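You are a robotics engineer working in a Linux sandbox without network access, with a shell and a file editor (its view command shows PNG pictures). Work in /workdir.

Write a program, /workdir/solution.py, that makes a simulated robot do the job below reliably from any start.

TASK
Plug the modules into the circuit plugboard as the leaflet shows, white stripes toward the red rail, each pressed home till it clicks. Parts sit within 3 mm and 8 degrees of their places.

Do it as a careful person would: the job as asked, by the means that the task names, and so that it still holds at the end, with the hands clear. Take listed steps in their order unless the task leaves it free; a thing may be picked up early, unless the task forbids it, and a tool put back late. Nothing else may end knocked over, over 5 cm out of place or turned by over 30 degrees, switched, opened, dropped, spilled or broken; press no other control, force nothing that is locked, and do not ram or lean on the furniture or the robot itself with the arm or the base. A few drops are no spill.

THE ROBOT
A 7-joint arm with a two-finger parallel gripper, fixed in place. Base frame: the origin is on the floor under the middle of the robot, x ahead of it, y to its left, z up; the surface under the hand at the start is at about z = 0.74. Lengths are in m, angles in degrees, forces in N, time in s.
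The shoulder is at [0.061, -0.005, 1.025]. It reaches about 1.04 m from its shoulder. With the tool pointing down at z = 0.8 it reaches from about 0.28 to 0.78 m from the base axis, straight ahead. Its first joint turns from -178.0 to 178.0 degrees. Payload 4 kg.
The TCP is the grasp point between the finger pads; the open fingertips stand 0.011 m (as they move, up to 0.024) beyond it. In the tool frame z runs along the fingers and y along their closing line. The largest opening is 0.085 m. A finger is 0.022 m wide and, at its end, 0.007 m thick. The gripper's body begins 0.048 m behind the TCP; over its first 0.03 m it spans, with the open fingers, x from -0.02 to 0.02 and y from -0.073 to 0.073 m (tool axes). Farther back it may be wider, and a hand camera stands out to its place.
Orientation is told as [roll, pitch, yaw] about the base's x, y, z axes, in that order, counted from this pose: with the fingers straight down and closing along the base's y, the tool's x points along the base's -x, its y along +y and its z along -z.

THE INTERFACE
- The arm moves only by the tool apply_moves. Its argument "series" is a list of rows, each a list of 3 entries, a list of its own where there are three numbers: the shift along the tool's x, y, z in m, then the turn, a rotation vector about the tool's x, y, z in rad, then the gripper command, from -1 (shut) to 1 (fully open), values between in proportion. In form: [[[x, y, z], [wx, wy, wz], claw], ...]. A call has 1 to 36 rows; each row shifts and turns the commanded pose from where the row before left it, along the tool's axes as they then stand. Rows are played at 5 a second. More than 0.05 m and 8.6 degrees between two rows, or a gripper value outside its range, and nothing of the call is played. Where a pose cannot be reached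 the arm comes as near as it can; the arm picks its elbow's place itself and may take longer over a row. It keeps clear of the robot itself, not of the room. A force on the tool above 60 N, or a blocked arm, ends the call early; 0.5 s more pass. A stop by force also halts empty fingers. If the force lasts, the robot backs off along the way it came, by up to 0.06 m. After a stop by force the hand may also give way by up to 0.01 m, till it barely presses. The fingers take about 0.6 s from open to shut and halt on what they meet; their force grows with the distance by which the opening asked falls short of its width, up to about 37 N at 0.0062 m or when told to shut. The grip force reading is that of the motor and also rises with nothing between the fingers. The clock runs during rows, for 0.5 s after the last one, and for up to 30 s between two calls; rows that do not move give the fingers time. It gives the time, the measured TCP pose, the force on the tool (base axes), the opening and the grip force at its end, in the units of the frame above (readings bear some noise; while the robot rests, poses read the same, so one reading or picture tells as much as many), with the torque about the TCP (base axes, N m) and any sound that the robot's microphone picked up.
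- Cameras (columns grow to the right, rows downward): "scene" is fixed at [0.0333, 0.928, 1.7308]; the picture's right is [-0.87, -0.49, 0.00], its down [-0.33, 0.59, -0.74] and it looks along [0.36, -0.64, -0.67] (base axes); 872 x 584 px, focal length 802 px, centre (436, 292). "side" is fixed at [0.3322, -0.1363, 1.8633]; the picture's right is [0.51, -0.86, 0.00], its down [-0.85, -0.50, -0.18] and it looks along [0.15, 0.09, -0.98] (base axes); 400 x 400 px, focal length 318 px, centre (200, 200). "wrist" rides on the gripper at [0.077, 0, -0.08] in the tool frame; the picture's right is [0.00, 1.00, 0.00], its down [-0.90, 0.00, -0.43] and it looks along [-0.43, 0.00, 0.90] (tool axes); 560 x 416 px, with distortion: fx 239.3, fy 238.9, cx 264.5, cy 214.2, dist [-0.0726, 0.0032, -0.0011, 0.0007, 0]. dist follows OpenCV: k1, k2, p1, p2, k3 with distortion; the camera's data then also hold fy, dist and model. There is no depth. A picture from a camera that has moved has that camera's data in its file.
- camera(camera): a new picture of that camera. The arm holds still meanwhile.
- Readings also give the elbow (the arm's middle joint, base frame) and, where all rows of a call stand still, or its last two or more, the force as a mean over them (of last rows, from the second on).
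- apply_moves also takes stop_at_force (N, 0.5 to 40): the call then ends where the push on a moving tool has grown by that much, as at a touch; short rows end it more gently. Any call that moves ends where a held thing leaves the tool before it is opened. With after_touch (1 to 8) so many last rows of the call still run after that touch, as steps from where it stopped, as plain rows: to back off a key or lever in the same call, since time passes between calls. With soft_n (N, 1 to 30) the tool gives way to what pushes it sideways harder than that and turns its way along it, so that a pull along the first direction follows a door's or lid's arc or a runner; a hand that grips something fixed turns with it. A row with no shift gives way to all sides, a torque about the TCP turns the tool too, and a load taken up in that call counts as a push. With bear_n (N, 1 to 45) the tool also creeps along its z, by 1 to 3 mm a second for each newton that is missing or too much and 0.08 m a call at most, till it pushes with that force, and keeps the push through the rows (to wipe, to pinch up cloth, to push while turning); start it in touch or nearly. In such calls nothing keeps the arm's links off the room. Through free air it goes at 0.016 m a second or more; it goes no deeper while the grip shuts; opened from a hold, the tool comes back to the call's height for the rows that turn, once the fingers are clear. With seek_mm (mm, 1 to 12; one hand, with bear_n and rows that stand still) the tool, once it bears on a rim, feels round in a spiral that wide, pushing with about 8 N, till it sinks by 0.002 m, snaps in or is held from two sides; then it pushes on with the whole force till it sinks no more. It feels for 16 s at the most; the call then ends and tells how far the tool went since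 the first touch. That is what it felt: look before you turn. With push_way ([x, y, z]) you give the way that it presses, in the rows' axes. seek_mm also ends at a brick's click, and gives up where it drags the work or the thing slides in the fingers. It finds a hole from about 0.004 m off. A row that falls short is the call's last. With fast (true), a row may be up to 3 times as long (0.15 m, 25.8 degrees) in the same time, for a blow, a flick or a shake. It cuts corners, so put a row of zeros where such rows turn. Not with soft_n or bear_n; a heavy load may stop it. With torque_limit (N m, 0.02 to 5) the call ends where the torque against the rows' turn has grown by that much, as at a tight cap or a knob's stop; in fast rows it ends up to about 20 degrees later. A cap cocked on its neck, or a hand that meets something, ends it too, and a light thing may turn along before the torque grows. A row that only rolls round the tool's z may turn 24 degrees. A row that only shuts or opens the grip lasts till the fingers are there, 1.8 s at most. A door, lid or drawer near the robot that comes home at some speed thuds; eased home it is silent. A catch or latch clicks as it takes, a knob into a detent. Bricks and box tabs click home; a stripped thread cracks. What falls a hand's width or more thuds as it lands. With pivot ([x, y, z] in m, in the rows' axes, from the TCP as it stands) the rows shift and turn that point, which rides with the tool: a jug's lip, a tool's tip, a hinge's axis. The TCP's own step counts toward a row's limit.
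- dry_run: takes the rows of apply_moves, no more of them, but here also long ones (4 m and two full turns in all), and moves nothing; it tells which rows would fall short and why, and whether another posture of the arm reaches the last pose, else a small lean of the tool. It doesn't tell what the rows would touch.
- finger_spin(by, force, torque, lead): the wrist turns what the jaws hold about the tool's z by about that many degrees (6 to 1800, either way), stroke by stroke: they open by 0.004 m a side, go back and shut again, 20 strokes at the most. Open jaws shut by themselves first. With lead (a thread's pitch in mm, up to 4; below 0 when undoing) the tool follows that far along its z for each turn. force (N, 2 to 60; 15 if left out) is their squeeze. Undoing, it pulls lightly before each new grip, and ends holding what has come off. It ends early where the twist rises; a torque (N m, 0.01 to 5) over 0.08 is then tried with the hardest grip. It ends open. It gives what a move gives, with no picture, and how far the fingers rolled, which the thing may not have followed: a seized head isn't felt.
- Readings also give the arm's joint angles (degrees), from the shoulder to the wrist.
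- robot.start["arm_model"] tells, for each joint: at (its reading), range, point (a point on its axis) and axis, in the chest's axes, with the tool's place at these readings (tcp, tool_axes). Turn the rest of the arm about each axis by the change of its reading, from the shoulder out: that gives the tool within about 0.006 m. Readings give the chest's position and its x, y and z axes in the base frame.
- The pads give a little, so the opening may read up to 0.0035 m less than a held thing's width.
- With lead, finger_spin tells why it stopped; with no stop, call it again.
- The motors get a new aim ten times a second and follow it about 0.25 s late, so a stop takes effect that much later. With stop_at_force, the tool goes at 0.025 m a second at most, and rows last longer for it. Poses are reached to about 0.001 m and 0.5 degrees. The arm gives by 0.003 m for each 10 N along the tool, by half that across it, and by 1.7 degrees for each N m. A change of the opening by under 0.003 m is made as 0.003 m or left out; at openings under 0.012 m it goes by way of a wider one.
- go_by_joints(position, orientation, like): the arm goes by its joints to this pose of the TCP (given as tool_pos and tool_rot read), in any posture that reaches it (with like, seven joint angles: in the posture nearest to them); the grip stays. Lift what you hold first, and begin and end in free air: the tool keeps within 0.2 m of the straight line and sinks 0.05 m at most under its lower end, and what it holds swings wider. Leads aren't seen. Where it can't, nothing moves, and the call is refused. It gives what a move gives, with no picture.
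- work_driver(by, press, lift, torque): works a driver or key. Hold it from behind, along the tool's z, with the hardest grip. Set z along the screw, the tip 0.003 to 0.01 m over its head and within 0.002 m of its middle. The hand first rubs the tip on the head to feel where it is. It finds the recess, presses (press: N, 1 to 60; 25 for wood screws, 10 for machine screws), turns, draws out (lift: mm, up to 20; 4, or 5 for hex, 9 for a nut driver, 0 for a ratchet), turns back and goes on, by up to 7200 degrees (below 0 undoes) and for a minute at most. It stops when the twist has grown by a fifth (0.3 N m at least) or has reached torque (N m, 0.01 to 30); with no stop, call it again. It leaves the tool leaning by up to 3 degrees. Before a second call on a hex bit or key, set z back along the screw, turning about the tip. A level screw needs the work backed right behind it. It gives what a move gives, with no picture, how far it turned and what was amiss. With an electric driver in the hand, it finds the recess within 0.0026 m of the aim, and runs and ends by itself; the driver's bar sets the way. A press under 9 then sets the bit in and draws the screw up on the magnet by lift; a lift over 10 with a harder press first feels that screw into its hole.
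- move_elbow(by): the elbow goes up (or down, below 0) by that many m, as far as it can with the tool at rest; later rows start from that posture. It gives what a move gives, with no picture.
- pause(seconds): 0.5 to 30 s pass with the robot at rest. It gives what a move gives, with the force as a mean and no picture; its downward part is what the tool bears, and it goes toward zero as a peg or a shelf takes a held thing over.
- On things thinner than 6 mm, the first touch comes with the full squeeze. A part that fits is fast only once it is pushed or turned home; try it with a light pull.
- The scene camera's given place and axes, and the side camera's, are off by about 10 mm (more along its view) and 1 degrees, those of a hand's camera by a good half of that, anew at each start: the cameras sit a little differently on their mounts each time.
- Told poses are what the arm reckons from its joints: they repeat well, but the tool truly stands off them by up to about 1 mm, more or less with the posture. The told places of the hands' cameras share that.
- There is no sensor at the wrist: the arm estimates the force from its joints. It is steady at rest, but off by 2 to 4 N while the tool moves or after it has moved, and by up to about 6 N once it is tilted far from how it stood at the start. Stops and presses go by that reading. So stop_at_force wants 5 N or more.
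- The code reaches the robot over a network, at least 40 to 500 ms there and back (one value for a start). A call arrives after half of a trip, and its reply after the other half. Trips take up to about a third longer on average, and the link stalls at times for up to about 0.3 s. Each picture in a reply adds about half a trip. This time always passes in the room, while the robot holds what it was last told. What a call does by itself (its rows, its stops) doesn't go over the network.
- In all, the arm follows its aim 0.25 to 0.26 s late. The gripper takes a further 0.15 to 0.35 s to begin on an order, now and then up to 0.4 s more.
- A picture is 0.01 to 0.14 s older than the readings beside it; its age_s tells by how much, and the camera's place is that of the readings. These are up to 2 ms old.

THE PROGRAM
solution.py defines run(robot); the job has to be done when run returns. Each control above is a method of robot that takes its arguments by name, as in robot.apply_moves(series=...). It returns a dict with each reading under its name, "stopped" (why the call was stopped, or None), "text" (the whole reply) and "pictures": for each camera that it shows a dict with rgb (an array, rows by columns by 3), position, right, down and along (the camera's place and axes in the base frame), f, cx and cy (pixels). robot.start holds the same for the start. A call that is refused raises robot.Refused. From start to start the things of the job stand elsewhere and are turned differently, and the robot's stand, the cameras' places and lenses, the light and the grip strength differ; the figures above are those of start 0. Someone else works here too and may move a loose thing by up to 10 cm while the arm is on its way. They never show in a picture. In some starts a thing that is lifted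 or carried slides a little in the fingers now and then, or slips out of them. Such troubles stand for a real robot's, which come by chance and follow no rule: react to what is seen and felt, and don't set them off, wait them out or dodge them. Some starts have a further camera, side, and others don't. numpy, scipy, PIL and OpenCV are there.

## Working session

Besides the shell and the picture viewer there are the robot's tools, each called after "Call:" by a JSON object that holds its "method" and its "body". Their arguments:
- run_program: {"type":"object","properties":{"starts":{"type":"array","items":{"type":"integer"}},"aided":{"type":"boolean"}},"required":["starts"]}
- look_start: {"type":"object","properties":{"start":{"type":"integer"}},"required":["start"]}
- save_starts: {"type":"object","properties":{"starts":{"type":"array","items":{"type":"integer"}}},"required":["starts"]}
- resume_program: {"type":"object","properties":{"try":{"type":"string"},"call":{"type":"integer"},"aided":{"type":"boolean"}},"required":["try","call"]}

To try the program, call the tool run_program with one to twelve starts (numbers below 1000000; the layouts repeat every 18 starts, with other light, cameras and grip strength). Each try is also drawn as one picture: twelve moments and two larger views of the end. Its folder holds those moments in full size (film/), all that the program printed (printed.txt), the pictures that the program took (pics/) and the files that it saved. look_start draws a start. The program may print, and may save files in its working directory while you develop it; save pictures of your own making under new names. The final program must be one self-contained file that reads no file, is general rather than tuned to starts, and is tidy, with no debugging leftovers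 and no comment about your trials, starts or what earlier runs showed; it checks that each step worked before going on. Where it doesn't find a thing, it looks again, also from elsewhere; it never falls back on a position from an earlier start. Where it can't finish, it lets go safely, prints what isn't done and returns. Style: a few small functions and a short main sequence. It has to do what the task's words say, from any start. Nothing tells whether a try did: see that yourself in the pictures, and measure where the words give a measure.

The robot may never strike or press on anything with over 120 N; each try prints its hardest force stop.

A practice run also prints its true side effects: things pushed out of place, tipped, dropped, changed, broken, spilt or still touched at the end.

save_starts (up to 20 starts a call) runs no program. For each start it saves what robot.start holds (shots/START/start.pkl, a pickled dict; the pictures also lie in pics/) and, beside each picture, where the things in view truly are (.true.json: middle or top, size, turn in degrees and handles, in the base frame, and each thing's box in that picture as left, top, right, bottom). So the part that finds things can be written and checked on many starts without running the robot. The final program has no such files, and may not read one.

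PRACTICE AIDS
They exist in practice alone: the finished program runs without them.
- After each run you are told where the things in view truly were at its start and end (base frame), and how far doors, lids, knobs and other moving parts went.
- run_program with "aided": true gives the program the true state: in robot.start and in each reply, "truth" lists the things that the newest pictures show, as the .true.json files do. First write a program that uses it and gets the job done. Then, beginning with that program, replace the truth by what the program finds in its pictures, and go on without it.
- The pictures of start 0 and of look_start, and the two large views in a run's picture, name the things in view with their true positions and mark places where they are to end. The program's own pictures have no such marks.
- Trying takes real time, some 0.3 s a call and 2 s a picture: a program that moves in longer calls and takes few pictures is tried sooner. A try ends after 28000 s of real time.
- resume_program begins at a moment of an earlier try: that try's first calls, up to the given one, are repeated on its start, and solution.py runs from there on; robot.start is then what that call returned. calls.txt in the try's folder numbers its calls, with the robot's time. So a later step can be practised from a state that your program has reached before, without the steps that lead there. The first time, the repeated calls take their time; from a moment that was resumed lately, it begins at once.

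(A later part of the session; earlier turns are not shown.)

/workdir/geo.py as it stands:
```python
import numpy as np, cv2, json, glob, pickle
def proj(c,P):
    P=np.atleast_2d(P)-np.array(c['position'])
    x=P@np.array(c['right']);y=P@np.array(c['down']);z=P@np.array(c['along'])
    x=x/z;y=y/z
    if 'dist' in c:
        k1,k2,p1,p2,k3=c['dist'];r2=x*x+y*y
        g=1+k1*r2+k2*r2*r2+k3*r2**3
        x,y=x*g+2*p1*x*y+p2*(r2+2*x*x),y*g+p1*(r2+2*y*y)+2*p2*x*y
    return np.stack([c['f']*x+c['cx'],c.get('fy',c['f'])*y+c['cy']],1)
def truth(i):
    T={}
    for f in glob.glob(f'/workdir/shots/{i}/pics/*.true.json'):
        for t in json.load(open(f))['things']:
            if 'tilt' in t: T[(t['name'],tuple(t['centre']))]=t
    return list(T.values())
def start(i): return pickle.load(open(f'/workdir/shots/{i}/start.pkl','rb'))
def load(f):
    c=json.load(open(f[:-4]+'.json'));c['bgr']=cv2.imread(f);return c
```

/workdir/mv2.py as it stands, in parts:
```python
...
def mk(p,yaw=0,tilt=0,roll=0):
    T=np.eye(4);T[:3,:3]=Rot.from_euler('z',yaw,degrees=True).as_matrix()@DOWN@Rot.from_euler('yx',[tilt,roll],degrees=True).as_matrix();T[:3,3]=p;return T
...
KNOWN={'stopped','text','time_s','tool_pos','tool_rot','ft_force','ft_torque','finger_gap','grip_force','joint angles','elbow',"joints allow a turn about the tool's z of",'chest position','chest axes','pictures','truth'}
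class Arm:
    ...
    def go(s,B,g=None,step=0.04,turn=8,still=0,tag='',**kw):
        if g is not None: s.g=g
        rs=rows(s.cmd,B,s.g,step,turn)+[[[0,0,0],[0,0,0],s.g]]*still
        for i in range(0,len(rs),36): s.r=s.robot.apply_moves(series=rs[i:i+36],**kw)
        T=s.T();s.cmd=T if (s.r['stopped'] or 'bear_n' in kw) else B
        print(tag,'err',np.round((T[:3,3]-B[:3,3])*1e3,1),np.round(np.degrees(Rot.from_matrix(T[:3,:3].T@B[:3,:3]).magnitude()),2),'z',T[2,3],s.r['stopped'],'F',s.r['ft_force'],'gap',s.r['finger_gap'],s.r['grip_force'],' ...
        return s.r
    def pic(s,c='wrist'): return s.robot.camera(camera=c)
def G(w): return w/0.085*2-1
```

```bash
cd /workdir; sed -e "s/the force on the tool changed by as much as was asked; the commanded pose now lies on the row's line, as far along as the tool got/FS/g" -e "s/{'stopped in row [0-9]*': \"FS\"}//" runs/005_start0/printed.txt | cut -c1-260 | head -75
```

```text
 err [ 0.3  0.2 -0.3] 0.32 z 0.9497 None F [1.1, -2.4, 0.8] gap 0.0851 0.0 t 3.0 {}
 err [ 0.1  0.  -0.5] 0.17 z 0.8995 None F [1.1, -1.3, 0.9] gap 0.0851 0.1 t 6.0 {}
== fuse
 err [-0.2 -0.1 -0.8] 0.28 z 0.8492 None F [1.2, -0.8, 0.5] gap 0.0395 0.1 t 7.8 {}
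 err [-0.3 -0.3 -0.3] 0.14 z 0.7887 None F [1.7, 0.1, 1.7] gap 0.0395 0.0 t 10.9 {}
close err [-0.2 -0.3 -0.2] 0.28 z 0.7888 None F [1.7, 0.0, 1.7] gap 0.022 36.7 t 13.0 {'mean force': [1.71, -0.07, 1.63]}
lift err [-0.3  0.  -0.2] 0.3 z 0.8298 None F [1.7, 0.4, -3.1] gap 0.022 37.0 t 14.7 {}
 err [-1.   0.4 -0.9] 0.35 z 0.8291 None F [2.6, 0.5, -1.8] gap 0.022 36.7 t 16.1 {}
 err [ 0.2 -0.2 -0.4] 0.33 z 0.8156 None F [2.6, -1.9, 0.3] gap 0.022 37.2 t 17.4 {'mean force': [2.36, -1.73, 0.18]}
[('fuse module', [0.677, 0.101, 0.788], -88.0, 0)]
touch err [ 0.5 -0.3 19.3] 0.26 z 0.8133 stopped in row 5: FS F [0.4, -1.2, 2.9] gap 0.022 37.1 t 19.2 
[('fuse module', [0.677, 0.101, 0.786], -88.0, 0)]
push12 err [ 0.6 -0.3 25.7] 0.26 z 0.8077 stopped in row 8: FS F [2.9, -0.2, 0.8] gap 0.022 37.0 t 21.6 
push20 err [ 0.5 -0.2 25.5] 0.15 z 0.8075 stopped in row 9: FS F [1.7, -1.1, 2.9] gap 0.022 37.0 t 24.0 
push30 err [ 0.7 -0.1 20.1] 0.12 z 0.8021 stopped in row 11: FS F [1.2, 0.7, -0.2] gap 0.022 36.8 t 26.7 {'heard': 'snap', 'stopped in row 11': "FS"}
push40 err [ 0.5 -0.1 20. ] 0.42 z 0.802 None F [-6.0, -0.6, 28.2] gap 0.022 36.6 t 29.4 {}
[('fuse module', [0.677, 0.101, 0.775], -88.0, 0)]
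 err [ 0.5 -0.2 20. ] 0.42 z 0.802 None F [0.9, 0.9, -0.5] gap 0.0401 0.0 t 32.2 {'mean force': [1.03, 0.99, -0.33]}
 err [-1.5  0.3  0.4] 0.53 z 0.8504 None F [0.2, -2.0, -1.0] gap 0.0395 0.0 t 33.1 {}
[('fuse module', [0.677, 0.101, 0.775], -88.0, 0)]
== yellow
 err [-2.3 -0.9 -0.1] 0.58 z 0.8499 None F [0.1, -1.4, 1.8] gap 0.0395 0.0 t 34.8 {}
 err [-2.6 -0.6 -1. ] 0.6 z 0.788 None F [0.4, -2.1, 3.2] gap 0.0395 0.1 t 37.8 {}
close err [-2.5 -0.7  0.3] 0.6 z 0.7893 None F [0.5, -1.3, 3.0] gap 0.022 36.5 t 39.8 {'mean force': [0.5, -1.31, 2.93]}
lift err [-1.2 -0.6  0.4] 0.54 z 0.8304 None F [0.9, 0.8, -2.0] gap 0.022 36.6 t 41.5 {}
 err [-0.8 -1.   0.2] 0.45 z 0.8302 None F [0.2, 2.3, 0.4] gap 0.022 36.7 t 43.5 {}
 err [-0.7 -0.6  0.3] 0.47 z 0.8163 None F [2.0, -1.2, 2.5] gap 0.022 36.3 t 44.8 {'mean force': [1.88, -0.88, 2.16]}
[('yellow lamp module', [0.566, -0.018, 0.796], -88.0, 0)]
touch err [-0.5 -0.6 18.1] 0.47 z 0.8121 stopped in row 6: FS F [1.4, -1.1, 2.1] gap 0.022 36.5 t 46.7 
[('yellow lamp module', [0.566, -0.018, 0.792], -88.0, 0)]
push12 err [-0.3 -0.6 30.1] 0.47 z 0.8121 stopped in row 5: FS F [1.4, -1.7, 0.9] gap 0.022 36.6 t 48.4 
push20 err [-0.2 -1.  30.1] 0.31 z 0.8121 stopped in row 7: FS F [-0.2, -0.9, 1.9] gap 0.022 36.7 t 50.3 
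push30 err [ 0.3  0.1 30.1] 0.4 z 0.8121 stopped in row 10: FS F [-0.6, 0.2, 0.5] gap 0.022 36.6 t 52.9 
push40 err [-0.6 -0.4 30.1] 0.26 z 0.8121 stopped in row 13: FS F [0.8, -0.4, 2.9] gap 0.022 37.0 t 56.0 
[('yellow lamp module', [0.566, -0.018, 0.792], -88.0, 0)]
 err [ 0.1 -0.2 -0.7] 0.45 z 0.8114 None F [1.7, -1.6, 1.1] gap 0.0395 0.1 t 58.0 {'mean force': [1.61, -0.76, 1.57]}
 err [0.1 0.1 0.1] 0.57 z 0.8501 None F [2.0, -0.3, -1.6] gap 0.0401 0.0 t 58.8 {}
[('yellow lamp module', [0.566, -0.017, 0.792], -88.0, 1)]
== diode
 err [1.5 0.2 0.2] 0.62 z 0.8502 None F [1.2, -0.7, 0.4] gap 0.0395 0.1 t 61.5 {}
 err [ 0.7 -0.2  0.1] 0.58 z 0.7891 None F [-0.3, -0.5, 0.2] gap 0.0395 0.1 t 64.5 {}
close err [1.5 0.2 0.5] 0.58 z 0.7895 None F [1.2, 0.3, -0.2] gap 0.022 36.7 t 66.5 {'mean force': [0.99, -0.01, -0.06]}
lift err [1.3 0.1 0.5] 0.67 z 0.8305 None F [0.7, 0.5, -2.4] gap 0.022 37.0 t 68.2 {}
 err [-0.1 -0.5 -1.6] 0.68 z 0.8284 None F [1.9, 1.6, 0.2] gap 0.022 36.6 t 70.8 {}
 err [-1.  -0.1 -1.1] 0.58 z 0.8149 None F [1.3, -1.4, -3.4] gap 0.022 36.3 t 72.2 {'mean force': [1.49, -1.15, -2.41]}
[('diode module', [0.678, -0.012, 0.792], -89.0, 0)]
touch err [ 0.1  0.3 18. ] 0.58 z 0.812 stopped in row 3: FS F [2.0, -0.3, 1.4] gap 0.022 36.9 t 73.5 
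[('diode module', [0.679, -0.012, 0.789], -89.0, 0)]
push12 err [ 0.6  0.2 30. ] 0.29 z 0.812 stopped in row 7: FS F [0.6, 1.0, 1.4] gap 0.022 37.1 t 75.5 
push20 err [ 0.6  0.  30. ] 0.29 z 0.812 stopped in row 9: FS F [1.9, -1.0, 1.1] gap 0.022 37.2 t 77.9 
push30 err [ 0.6  0.  29.8] 0.23 z 0.8118 stopped in row 12: FS F [1.0, 0.3, 4.5] gap 0.022 36.4 t 80.9 
push40 err [ 1.2 -0.2 29.6] 0.32 z 0.8116 stopped in row 15: FS F [0.3, 0.7, 1.8] gap 0.022 37.1 t 84.8 
[('diode module', [0.68, -0.012, 0.789], -88.0, 0)]
 err [-1.3  0.3 -0.9] 0.63 z 0.8107 None F [0.9, 1.5, -0.1] gap 0.0395 0.1 t 87.0 {'mean force': [1.15, 0.86, 0.79]}
 err [-1.4  0.4 -1.1] 0.36 z 0.8489 None F [1.9, -1.8, 0.7] gap 0.0395 0.1 t 87.8 {}
[('diode module', [0.685, -0.047, 0.781], -145.0, 90)]
== link
 err [-1.2  0.  -1. ] 0.65 z 0.849 None F [-0.7, 1.4, 0.0] gap 0.0395 0.0 t 90.2 {}
 err [-2.3 -0.2 -0.8] 0.66 z 0.7882 None F [2.4, -0.2, 1.8] gap 0.0395 0.0 t 93.2 {}
close err [-2.2 -0.2 -0.4] 0.66 z 0.7886 None F [2.4, -0.2, 2.1] gap 0.022 37.2 t 95.4 {'mean force': [2.38, -0.2, 1.98]}
lift err [-2.1  0.2 -0.4] 0.66 z 0.8296 None F [1.2, -0.3, -1.3] gap 0.022 36.6 t 97.1 {}
 err [-1.1  0.2  0.2] 0.52 z 0.8302 None F [2.4, -1.7, -1.1] gap 0.022 36.6 t 100.0 {}
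 err [-1.2 -0.   0.3] 0.48 z 0.8163 None F [3.1, 0.6, -0.3] gap 0.022 36.6 t 101.4 {'mean force': [2.92, 0.49, -0.35]}
[('link module', [0.622, 0.099, 0.793], -88.0, 0)]
touch err [-1.3  0.1 17.4] 0.48 z 0.8114 stopped in row 5: FS F [0.6, -0.8, 2.0] gap 0.022 36.9 t 103.4 
[('link module', [0.622, 0.099, 0.788], -88.0, 0)]
push12 err [-1.2  0.1 29.4] 0.48 z 0.8114 stopped in row 5: FS F [0.5, 0.0, 1.5] gap 0.022 36.6 t 105.1 
push20 err [-0.4  0.2 29.4] 0.48 z 0.8114 stopped in row 7: FS F [1.8, -0.3, 0.7] gap 0.022 36.8 t 107.1 
push30 err [-0.6  0.4 29.3] 0.39 z 0.8113 stopped in row 11: FS F [0.5, 0.2, -0.3] gap 0.022 36.8 t 109.9 
push40 err [-0.8  0.2 29.2] 0.23 z 0.8112 stopped in row 13: FS F [-0.8, -0.1, 2.0] gap 0.022 36.7 t 113.1 
[('link module', [0.622, 0.099, 0.788], -88.0, 0)]
 err [-0.8 -0.6 -0.6] 0.0 z 0.8106 None F [0.8, -0.2, -1.2] gap 0.0395 0.1 t 115.0 {'mean force': [0.51, -0.1, 0.0]}
 err [-1.2 -0.7 -0.1] 0.3 z 0.8499 None F [1.0, 1.7, -2.4] gap 0.0395 0.0 t 115.7 {}
[('link module', [0.622, 0.099, 0.788], -88.0, 1)]
```

```bash
cd /workdir; python3 - <<'E'
s=open('mv2.py').read()
s=s.replace("T=s.T();s.cmd=T if (s.r['stopped'] or 'bear_n' in kw) else B","T=s.T();s.cmd=B.copy()\n        if s.r['stopped'] or 'bear_n' in kw: s.cmd[:3,3]=T[:3,3]")
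s=s.replace("s.r['stopped'],'F'","(s.r['stopped'] or '')[:40],'F'").replace("if k not in KNOWN}","if k not in KNOWN and k!='mean force' and not k.startswith('stopped in')}")
open('mv2.py','w').write(s)
E
cat mv2.py > solution.py; cat >> solution.py <<'E'
def run(robot):
    a=Arm(robot)
    B=np.array([0.6223,-0.0168,0.77]);by=-88.24
    def slot(i,j): return B+Rot.from_euler('z',by,degrees=True).apply([(i-2)*.058,(1-j)*.058,0])
    def near(n,p):
        r=a.pic()
        print('   ',[(np.round((np.array(t['centre'])-p)*1e3,1),t['yaw'],t['tilt']) for t in r['truth'] if n in t['name'] and np.linalg.norm(np.array(t['centre'])-p)<0.05])
    def quiet(*x,**k):
        import io,contextlib
        with contextlib.redirect_stdout(io.StringIO()): a.go(*x,**k)
    quiet(mk([0.55,0.1,0.95],90));quiet(mk([0.55,0.1,0.9],180))
    jobs=[('fuse',[0.595,0.225],0,0,[0.002,0],180,0,0),('yellow',[0.525,0.225],1,2,[0,0.002],90,35,0),('diode',[0.525,0.355],2,0,[0,-0.0015],90,-35,0),('link',[0.595,-0.35],0,1,[0.0,0],90,-40,0),('blue',[0.525,-0.35],4,1,[0.0,0],180,0,4),('diode',[0.525,-0.415],4,0,[0.0,0.001],180,0,0)]
    for n,p,i,j,o,yaw,tilt,dy in jobs:
        print('==',n,o,yaw,tilt,dy)
        w=.04 if yaw==180 else .05
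        def at(c,d=0):
            T=mk(c,yaw+d,tilt);T[:3,3]-=T[:3,2]*0.022;return T
        h=0.010 if tilt else 0.006
        quiet(at(p+[0.85]),g=G(w));quiet(at(p+[0.80]))
        a.go(at(p+[0.761+h]),stop_at_force=10)
        a.go(a.cmd,g=-1,still=4,tag='close');a.pic()
        quiet(at(p+[0.82]),step=0.01,tag='lift')
        s0=slot(i,j);s=s0+np.r_[o,0];d=1.76+dy
        quiet(at(s+[0,0,0.06],d));a.go(at(s+[0,0,h+0.017],d),still=2);near(n,s0)
        a.go(at(s+[0,0,h+0.004],d),step=0.002,stop_at_force=6,tag='touch');near(n,s0)
        r=a.go(a.cmd,still=2,bear_n=35,seek_mm=4,push_way=(a.cmd[:3,:3].T@[0,0,-1]).tolist(),tag='seek')
        near(n,s0)
        T=a.cmd.copy();a.go(T,g=G(w),still=3)
        quiet(at(s+[0,0,0.07],d));near(n,s0)
E
```

```text
(no output)
```

Call:
{"method": "run_program", "body": {"starts": [0], "aided": true}}

```text
start 0: the program ran to its end; ended at 174 s after 98 calls; force stops 0; side effects: none; picture: runs/006_start0/film.png
truly, at the start (base frame, m): circuit plugboard middle [0.622, -0.017, 0.755], turned -88.0 degrees; fuse module middle [0.595, 0.225, 0.766], turned -90.0 degrees; link module middle [0.595, -0.35, 0.765], turned -90.0 degrees; link module middle [0.568, -0.205, 0.759], turned 172.0 degrees; blue resistor module middle [0.476, 0.393, 0.764], turned 174.0 degrees; red lamp module middle [0.778, 0.239, 0.755], turned 0.0 degrees; diode module middle [0.525, 0.355, 0.766], turned -90.0 degrees; beige resistor module middle [0.514, -0.212, 0.752], turned 85.0 degrees; yellow lamp module middle [0.525, 0.225, 0.769], turned -90.0 degrees; link module middle [0.605, -0.471, 0.756], turned -96.0 degrees; beige resistor module middle [0.668, 0.406, 0.764], turned 112.0 degrees; green lamp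 module middle [0.595, -0.415, 0.769], turned 90.0 degrees; diode module middle [0.525, -0.415, 0.766], turned -90.0 degrees; blue resistor module middle [0.525, -0.35, 0.766], turned -90.0 degrees; orange lamp module middle [0.631, 0.483, 0.751], turned 48.0 degrees; right module tray middle [0.615, -0.35, 0.75], turned -90.0 degrees
truly, at the end (base frame, m): circuit plugboard middle [0.622, -0.017, 0.755], turned -88.0 degrees; fuse module middle [0.677, 0.101, 0.775], turned -88.0 degrees; link module middle [0.595, -0.353, 0.765], turned -90.0 degrees; link module middle [0.568, -0.205, 0.759], turned 172.0 degrees; blue resistor module middle [0.476, 0.393, 0.764], turned 174.0 degrees; red lamp module middle [0.778, 0.239, 0.755], turned 0.0 degrees; diode module middle [0.681, -0.015, 0.775], turned -88.0 degrees; beige resistor module middle [0.513, -0.213, 0.752], turned 84.0 degrees; yellow lamp module middle [0.562, 0.039, 0.778], turned -88.0 degrees; link module middle [0.606, -0.473, 0.756], turned 72.0 degrees; beige resistor module middle [0.668, 0.406, 0.764], turned 112.0 degrees; green lamp module middle [0.596, -0.418, 0.769], turned 90.0 degrees; diode module middle [0.684, -0.131, 0.775], turned -88.0 degrees; blue resistor module middle [0.626, -0.108, 0.781], turned -4.0 degrees; orange lamp module middle [0.631, 0.483, 0.751], turned 48.0 degrees; circuit leaflet middle [0.895, -0.03, 0.873], turned -90.0 degrees
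e the first touch': [-0.0002, -0.0011, -0.0113], 'heard': 'snap'}
    [(array([ 0.7, -1. ,  5. ]), -88.0, 2)]
 err [0. 0. 0.] 1.0 z 0.795  F [2.9, 0.9, 2.5] gap 0.05 0.0 t 77.3 {}
    [(array([0.7, 0. , 5. ]), -88.0, 1)]
== link [0.0, 0] 90 -40 0
 err [24.1 90.9 -3.8] 0.57 z 0.7841  F [-0.2, 3.0, 6.4] gap 0.05 0.7 t 84.6 {}
close err [22.7 89.2 -1.4] 0.68 z 0.7865  F [0.7, 0.8, 10.4] gap 0.0 26.3 t 87.3 {}
 err [-2.5 -0.6 -4.5] 0.63 z 0.8094  F [1.0, 2.1, 2.3] gap 0.0 29.2 t 92.4 {}
    []
touch err [-1.3 -0.7 -3.9] 0.67 z 0.797  F [0.3, -0.6, 1.3] gap 0.0 28.7 t 94.5 {}
    []
seek err [-1.4 -3.5 -5.5] 0.46 z 0.7954  F [2.0, 4.8, 9.1] gap 0.0 28.5 t 111.8 {'the tool went since the first touch': [-0.0004, -0.0026, 0.0]}
    []
 err [ 0.2 -0.4  0.2] 0.39 z 0.7956  F [1.5, 2.8, -0.6] gap 0.05 0.1 t 114.3 {}
    []
== blue [0.0, 0] 180 0 4
 err [-0.9 -2.7 -0.8] 0.71 z 0.7882  F [1.3, 1.1, 2.3] gap 0.0401 0.1 t 121.2 {}
close err [-0.5 -2.6 -0.2] 0.52 z 0.7888  F [1.4, 0.9, 1.7] gap 0.022 36.7 t 123.1 {}
 err [-1.3 -3.1 -2.9] 0.83 z 0.8121  F [1.3, -1.3, -0.5] gap 0.022 36.9 t 129.6 {}
    [(array([-0.9, -3.3, 20. ]), -84.0, 0)]
touch err [-1.3 -3.   9.5] 0.92 z 0.8115 stopped in row 4: the force on the tool  F [0.7, -1.0, 1.4] gap 0.022 36.9 t 131.1 {}
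    [(array([ 0.1, -3.3, 19. ]), -84.0, 0)]
seek err [ 0.4  0.7 -0.4] 0.99 z 0.8111  F [0.6, 0.2, 8.6] gap 0.022 37.1 t 148.3 {'the tool went since the first touch': [0.0006, 0.0007, 0.0]}
    [(array([ 0.1, -2.3, 19. ]), -85.0, 0)]
 err [-0.3  0.1  0.1] 0.97 z 0.8112  F [0.0, -1.5, 1.1] gap 0.0401 0.1 t 150.6 {}
    [(array([ 0.1, 24.7, 11. ]), 25.0, 90)]
== diode [0.0, 0.001] 180 0 0
 err [-0.2 -2.5 -2.4] 0.54 z 0.7866  F [1.1, 0.2, 0.6] gap 0.0395 0.0 t 156.8 {}
close err [-0.2 -2.5 -2.1] 0.54 z 0.7869  F [1.4, 0.0, 1.5] gap 0.022 36.6 t 158.8 {}
 err [-2.1 -0.6 -6.3] 0.75 z 0.8087  F [1.2, 1.4, -1.0] gap 0.022 36.9 t 164.2 {}
    [(array([-0.8, -0. , 18. ]), -88.0, 0)]
touch err [-1.4 -0.8  4.6] 0.74 z 0.8066 stopped in row 5: the force on the tool  F [-0.4, 0.8, 2.9] gap 0.022 37.1 t 165.8 {}
    [(array([-0.8, -0. , 16. ]), -88.0, 0)]
seek err [  0.9  -0.2 -11.9] 0.6 z 0.7947 stopped in row 3: it sank and bears agai F [0.8, 0.1, 3.6] gap 0.022 36.8 t 170.3 {'the tool went since the first touch': [0.0005, -0.0002, -0.011], 'heard': 'snap'}
    [(array([ 0.2, -0. ,  5. ]), -88.0, 0)]
 err [ 0.1  0.1 -1. ] 0.6 z 0.7937  F [1.6, -0.6, 2.9] gap 0.0395 0.0 t 172.6 {}
    [(array([ 0.2, -0. ,  5. ]), -88.0, 0)]
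```

```bash
cd /workdir; cat runs/006_start0/printed.txt | cut -c1-330
```

```text
== fuse [0.002, 0] 180 0 0
 err [-0.8 -0.3 -0.7] 0.14 z 0.7883  F [1.6, -0.5, 1.3] gap 0.0409 0.0 t 10.7 {}
close err [-0.5 -0.3 -0.4] 0.14 z 0.7886  F [1.6, -0.9, 0.6] gap 0.022 36.3 t 12.7 {}
 err [-0.1 -0.  -0.9] 0.17 z 0.8141  F [2.5, -1.6, 0.4] gap 0.022 36.9 t 17.1 {}
    [(array([ 2.3,  0.1, 22. ]), -88.0, 0)]
touch err [0.1 0.2 9.4] 0.11 z 0.8114 stopped in row 4: the force on the tool  F [0.4, 0.4, 3.4] gap 0.022 36.6 t 18.5 {}
    [(array([ 2.3,  0.1, 19. ]), -88.0, 0)]
seek err [ -2.4  -0.1 -14.2] 0.71 z 0.7972 stopped in row 3: it sank and bears agai F [-2.2, -0.2, 4.2] gap 0.022 37.2 t 26.0 {'the tool went since the first touch': [-0.0025, -0.0001, -0.0144], 'heard': 'snap'}
    [(array([0.3, 0.1, 5. ]), -88.0, 0)]
 err [ 0.  -0.1  0.1] 0.71 z 0.7973  F [0.8, 0.7, 1.0] gap 0.0395 0.0 t 28.3 {}
    [(array([0.3, 0.1, 5. ]), -88.0, 0)]
== yellow [0, 0.002] 90 35 0
 err [-0.4 -0.7 -3.1] 0.89 z 0.7859  F [1.2, -3.3, 1.8] gap 0.0496 0.1 t 35.2 {}
close err [-0.3 -0.7 -2.9] 0.89 z 0.7861  F [1.2, -3.4, 1.9] gap 0.038 37.0 t 37.4 {}
 err [ 0.4  0.4 -1.7] 0.52 z 0.8133  F [1.2, -2.0, 0.0] gap 0.038 37.0 t 43.3 {}
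    [(array([ 0.5,  2.6, 26. ]), -88.0, 0)]
touch err [0.1 0.6 7.4] 0.52 z 0.8094 stopped in row 5: the force on the tool  F [1.7, -2.5, 2.5] gap 0.038 37.0 t 45.0 {}
    [(array([ 0.5,  3.6, 22. ]), -88.0, 0)]
seek err [ -0.8  -2.9 -14.3] 1.13 z 0.7951 stopped in row 3: it sank and bears agai F [1.3, -1.1, 2.4] gap 0.038 36.5 t 51.3 {'the tool went since the first touch': [-0.0014, -0.003, -0.0142]}
    [(array([-0.5, -0.4,  8. ]), -88.0, 1)]
 err [ 0.   0.  -0.1] 1.24 z 0.795  F [1.3, -1.3, 0.8] gap 0.0496 0.1 t 53.1 {}
    [(array([-0.5, -0.4,  8. ]), -88.0, 0)]
== diode [0, -0.0015] 90 -35 0
 err [-0.2 -0.4 -4.3] 0.92 z 0.7847  F [1.5, -0.6, 5.4] gap 0.05 0.8 t 61.0 {}
close err [-0.7 -1.1 -3. ] 0.85 z 0.786  F [0.1, -2.4, 7.0] gap 0.038 36.9 t 63.5 {}
 err [1.4 0.9 0.7] 1.08 z 0.8157  F [1.0, -0.2, 1.4] gap 0.038 36.6 t 69.3 {}
    [(array([ 1.7,  0. , 25. ]), -88.0, 0)]
touch err [1.2 0.9 6.7] 1.11 z 0.8087 stopped in row 7: the force on the tool  F [1.8, -0.1, 2.4] gap 0.038 36.8 t 71.4 {}
    [(array([ 0.7,  0. , 18. ]), -88.0, 0)]
seek err [ -1.   -1.8 -13.7] 1.1 z 0.795 stopped in row 3: it sank and bears agai F [0.0, 0.5, 5.4] gap 0.038 37.1 t 75.1 {'the tool went since the first touch': [-0.0002, -0.0011, -0.0113], 'heard': 'snap'}
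    [(array([ 0.7, -1. ,  5. ]), -88.0, 2)]
 err [0. 0. 0.] 1.0 z 0.795  F [2.9, 0.9, 2.5] gap 0.05 0.0 t 77.3 {}
    [(array([0.7, 0. , 5. ]), -88.0, 1)]
== link [0.0, 0] 90 -40 0
 err [24.1 90.9 -3.8] 0.57 z 0.7841  F [-0.2, 3.0, 6.4] gap 0.05 0.7 t 84.6 {}
close err [22.7 89.2 -1.4] 0.68 z 0.7865  F [0.7, 0.8, 10.4] gap 0.0 26.3 t 87.3 {}
 err [-2.5 -0.6 -4.5] 0.63 z 0.8094  F [1.0, 2.1, 2.3] gap 0.0 29.2 t 92.4 {}
    []
touch err [-1.3 -0.7 -3.9] 0.67 z 0.797  F [0.3, -0.6, 1.3] gap 0.0 28.7 t 94.5 {}
    []
seek err [-1.4 -3.5 -5.5] 0.46 z 0.7954  F [2.0, 4.8, 9.1] gap 0.0 28.5 t 111.8 {'the tool went since the first touch': [-0.0004, -0.0026, 0.0]}
    []
 err [ 0.2 -0.4  0.2] 0.39 z 0.7956  F [1.5, 2.8, -0.6] gap 0.05 0.1 t 114.3 {}
    []
== blue [0.0, 0] 180 0 4
 err [-0.9 -2.7 -0.8] 0.71 z 0.7882  F [1.3, 1.1, 2.3] gap 0.0401 0.1 t 121.2 {}
close err [-0.5 -2.6 -0.2] 0.52 z 0.7888  F [1.4, 0.9, 1.7] gap 0.022 36.7 t 123.1 {}
 err [-1.3 -3.1 -2.9] 0.83 z 0.8121  F [1.3, -1.3, -0.5] gap 0.022 36.9 t 129.6 {}
    [(array([-0.9, -3.3, 20. ]), -84.0, 0)]
touch err [-1.3 -3.   9.5] 0.92 z 0.8115 stopped in row 4: the force on the tool  F [0.7, -1.0, 1.4] gap 0.022 36.9 t 131.1 {}
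    [(array([ 0.1, -3.3, 19. ]), -84.0, 0)]
seek err [ 0.4  0.7 -0.4] 0.99 z 0.8111  F [0.6, 0.2, 8.6] gap 0.022 37.1 t 148.3 {'the tool went since the first touch': [0.0006, 0.0007, 0.0]}
    [(array([ 0.1, -2.3, 19. ]), -85.0, 0)]
 err [-0.3  0.1  0.1] 0.97 z 0.8112  F [0.0, -1.5, 1.1] gap 0.0401 0.1 t 150.6 {}
    [(array([ 0.1, 24.7, 11. ]), 25.0, 90)]
== diode [0.0, 0.001] 180 0 0
 err [-0.2 -2.5 -2.4] 0.54 z 0.7866  F [1.1, 0.2, 0.6] gap 0.0395 0.0 t 156.8 {}
close err [-0.2 -2.5 -2.1] 0.54 z 0.7869  F [1.4, 0.0, 1.5] gap 0.022 36.6 t 158.8 {}
 err [-2.1 -0.6 -6.3] 0.75 z 0.8087  F [1.2, 1.4, -1.0] gap 0.022 36.9 t 164.2 {}
    [(array([-0.8, -0. , 18. ]), -88.0, 0)]
touch err [-1.4 -0.8  4.6] 0.74 z 0.8066 stopped in row 5: the force on the tool  F [-0.4, 0.8, 2.9] gap 0.022 37.1 t 165.8 {}
    [(array([-0.8, -0. , 16. ]), -88.0, 0)]
seek err [  0.9  -0.2 -11.9] 0.6 z 0.7947 stopped in row 3: it sank and bears agai F [0.8, 0.1, 3.6] gap 0.022 36.8 t 170.3 {'the tool went since the first touch': [0.0005, -0.0002, -0.011], 'heard': 'snap'}
    [(array([ 0.2, -0. ,  5. ]), -88.0, 0)]
 err [ 0.1  0.1 -1. ] 0.6 z 0.7937  F [1.6, -0.6, 2.9] gap 0.0395 0.0 t 172.6 {}
    [(array([ 0.2, -0. ,  5. ]), -88.0, 0)]
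```

```bash
cd /workdir; cat > kin0.py <<'E'
from mv2 import *
from geo import *
s=start(0);m=s['arm_model'];P=np.array(m['point'])+s['chest position'];tcp=np.array(m['tcp'])+s['chest position']
print(P, np.linalg.norm(P[3]-P[1]),np.linalg.norm(P[5]-P[3]),np.linalg.norm(tcp-P[5]))
S=np.array([0.06,0,1.025]);L1,L2,L3=0.4208,0.3143,0.3095
def unit(v): return v/np.linalg.norm(v,axis=-1,keepdims=True)
def ang(a,b,n): return np.degrees(np.arctan2((np.cross(a,b)*n).sum(-1),(a*b).sum(-1)))
def ik(T):
    z=T[...,:3,2];W=T[...,:3,3]-L3*z-S;d=np.linalg.norm(W,axis=-1,keepdims=True);u=W/d
    n=unit(np.cross([0,0,1.],u));a=(d*d+L1**2-L2**2)/(2*d)
    E=a*u+np.sqrt(np.maximum(L1**2-a*a,0))*np.cross(u,n);f=unit(W-E);m=unit(np.cross(f,z))
    return ang(E,f,n),ang(n,m,-f),ang(f,z,m),ang(-m,T[...,:3,1],-z)
for T,j in [(mk([0.62,0.02,0.90],90,0),[2.5, 40.9, 0.8, 74.2, -0.3, 65.0, -91.8]),(mk([0.62,0.08,0.88],90,20),[23.5, 47.1, 10.5, 69.7, 12.6, 69.7, -111.0]),(mk([0.62,-0.05,0.90],90,-20),[-19.6, 45.4, -7.8, 69.8, -14.9, 70.9, -70.2]),(mk([0.63,0.45,0.83],150,0),[38.0, 80.3, -12.2, 2.2, 12.1, 97.6, -68.1]),(mk([0.55,-0.3,0.95],160,0),[-40.6, 42.4, -19.1, 64.0, 13.4, 76.0, 2.5]),(mk([0.595,-0.35+.014,0.788],90,-40),0)]:
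    print(np.round(ik(T),1),j, T[:3,2].round(2))
E
python3 kin0.py
cat mv2.py > solution.py; cat >> solution.py <<'E'
def run(robot):
    a=Arm(robot)
    def view(p,yaw,tilt):
        a.go(mk(p,yaw,tilt),still=1);a.pic()
    p=a.cmd[:3,3]
    a.go(mk([0.48,p[1]*0.5,1.02],60))
    view([0.56,0.0,0.94],70,15)
    view([0.56,0.12,0.93],110,-20)
    view([0.58,-0.02,0.92],260,20)
    a.go(mk([0.5,-0.2,0.98],180))
    for y in (-0.40,-0.2,0,0.2,0.4,0.55):
        view([0.52 if y<0.5 else 0.46,y,0.97],180,0)
    for y in (0.55,0.4,0.2,0,-0.2,-0.4):
        view([0.64 if y<0.5 else 0.58,y,0.95],180,-25)
E
```

```text
[[ 0.06    0.      0.8965]
 [ 0.0606 -0.0053  1.0249]
 [ 0.1107 -0.0063  1.2293]
 [ 0.1625  0.005   1.433 ]
 [ 0.3515 -0.069   1.3853]
 [ 0.4464 -0.1095  1.3615]
 [ 0.4465 -0.1092  1.194 ]] 0.42075564167340634 0.3143592053686356 0.3095001615508465
[ 74.2   0.   64.9 -92. ] [2.5, 40.9, 0.8, 74.2, -0.3, 65.0, -91.8] [ 0.  0. -1.]
[  69.3   20.1   71.2 -116.2] [23.5, 47.1, 10.5, 69.7, 12.6, 69.7, -111.0] [-0.   -0.34 -0.94]
[ 70.2 -20.3  71.7 -66.9] [-19.6, 45.4, -7.8, 69.8, -14.9, 70.9, -70.2] [ 0.    0.34 -0.94]
[  0.    0.   99.  -68.3] [38.0, 80.3, -12.2, 2.2, 12.1, 97.6, -68.1] [ 0.  0. -1.]
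[65.6  0.  74.1 11.5] [-40.6, 42.4, -19.1, 64.0, 13.4, 76.0, 2.5] [ 0.  0. -1.]
[  0.  -30.7 117.  -52.6] 0 [ 0.    0.64 -0.77]
```

```bash
cd /workdir; cat mv2.py > solution.py; cat >> solution.py <<'E'
def run(robot):
    a=Arm(robot)
    def view(p,yaw,tilt):
        a.go(mk(p,yaw,tilt),still=1);a.pic()
    p=a.cmd[:3,3]
    a.go(mk([0.46,p[1],1.02],50))
    view([0.58,0.0,0.94],80,20)
    view([0.58,0.12,0.93],100,-15)
    a.go(mk([0.55,0.05,0.96],180))
    view([0.58,0.05,0.92],265,25)
    a.go(mk([0.5,-0.2,0.98],180))
    for y in (-0.38,-0.2,0,0.2,0.4,0.52):
        view([0.52 if y<0.5 else 0.44,y,0.96],180,0)
    for y in (0.55,0.4,0.2,0,-0.2,-0.38):
        view([0.64 if y<0.5 else 0.58,y,0.94],180,25)
E
```

```text
(no output)
```

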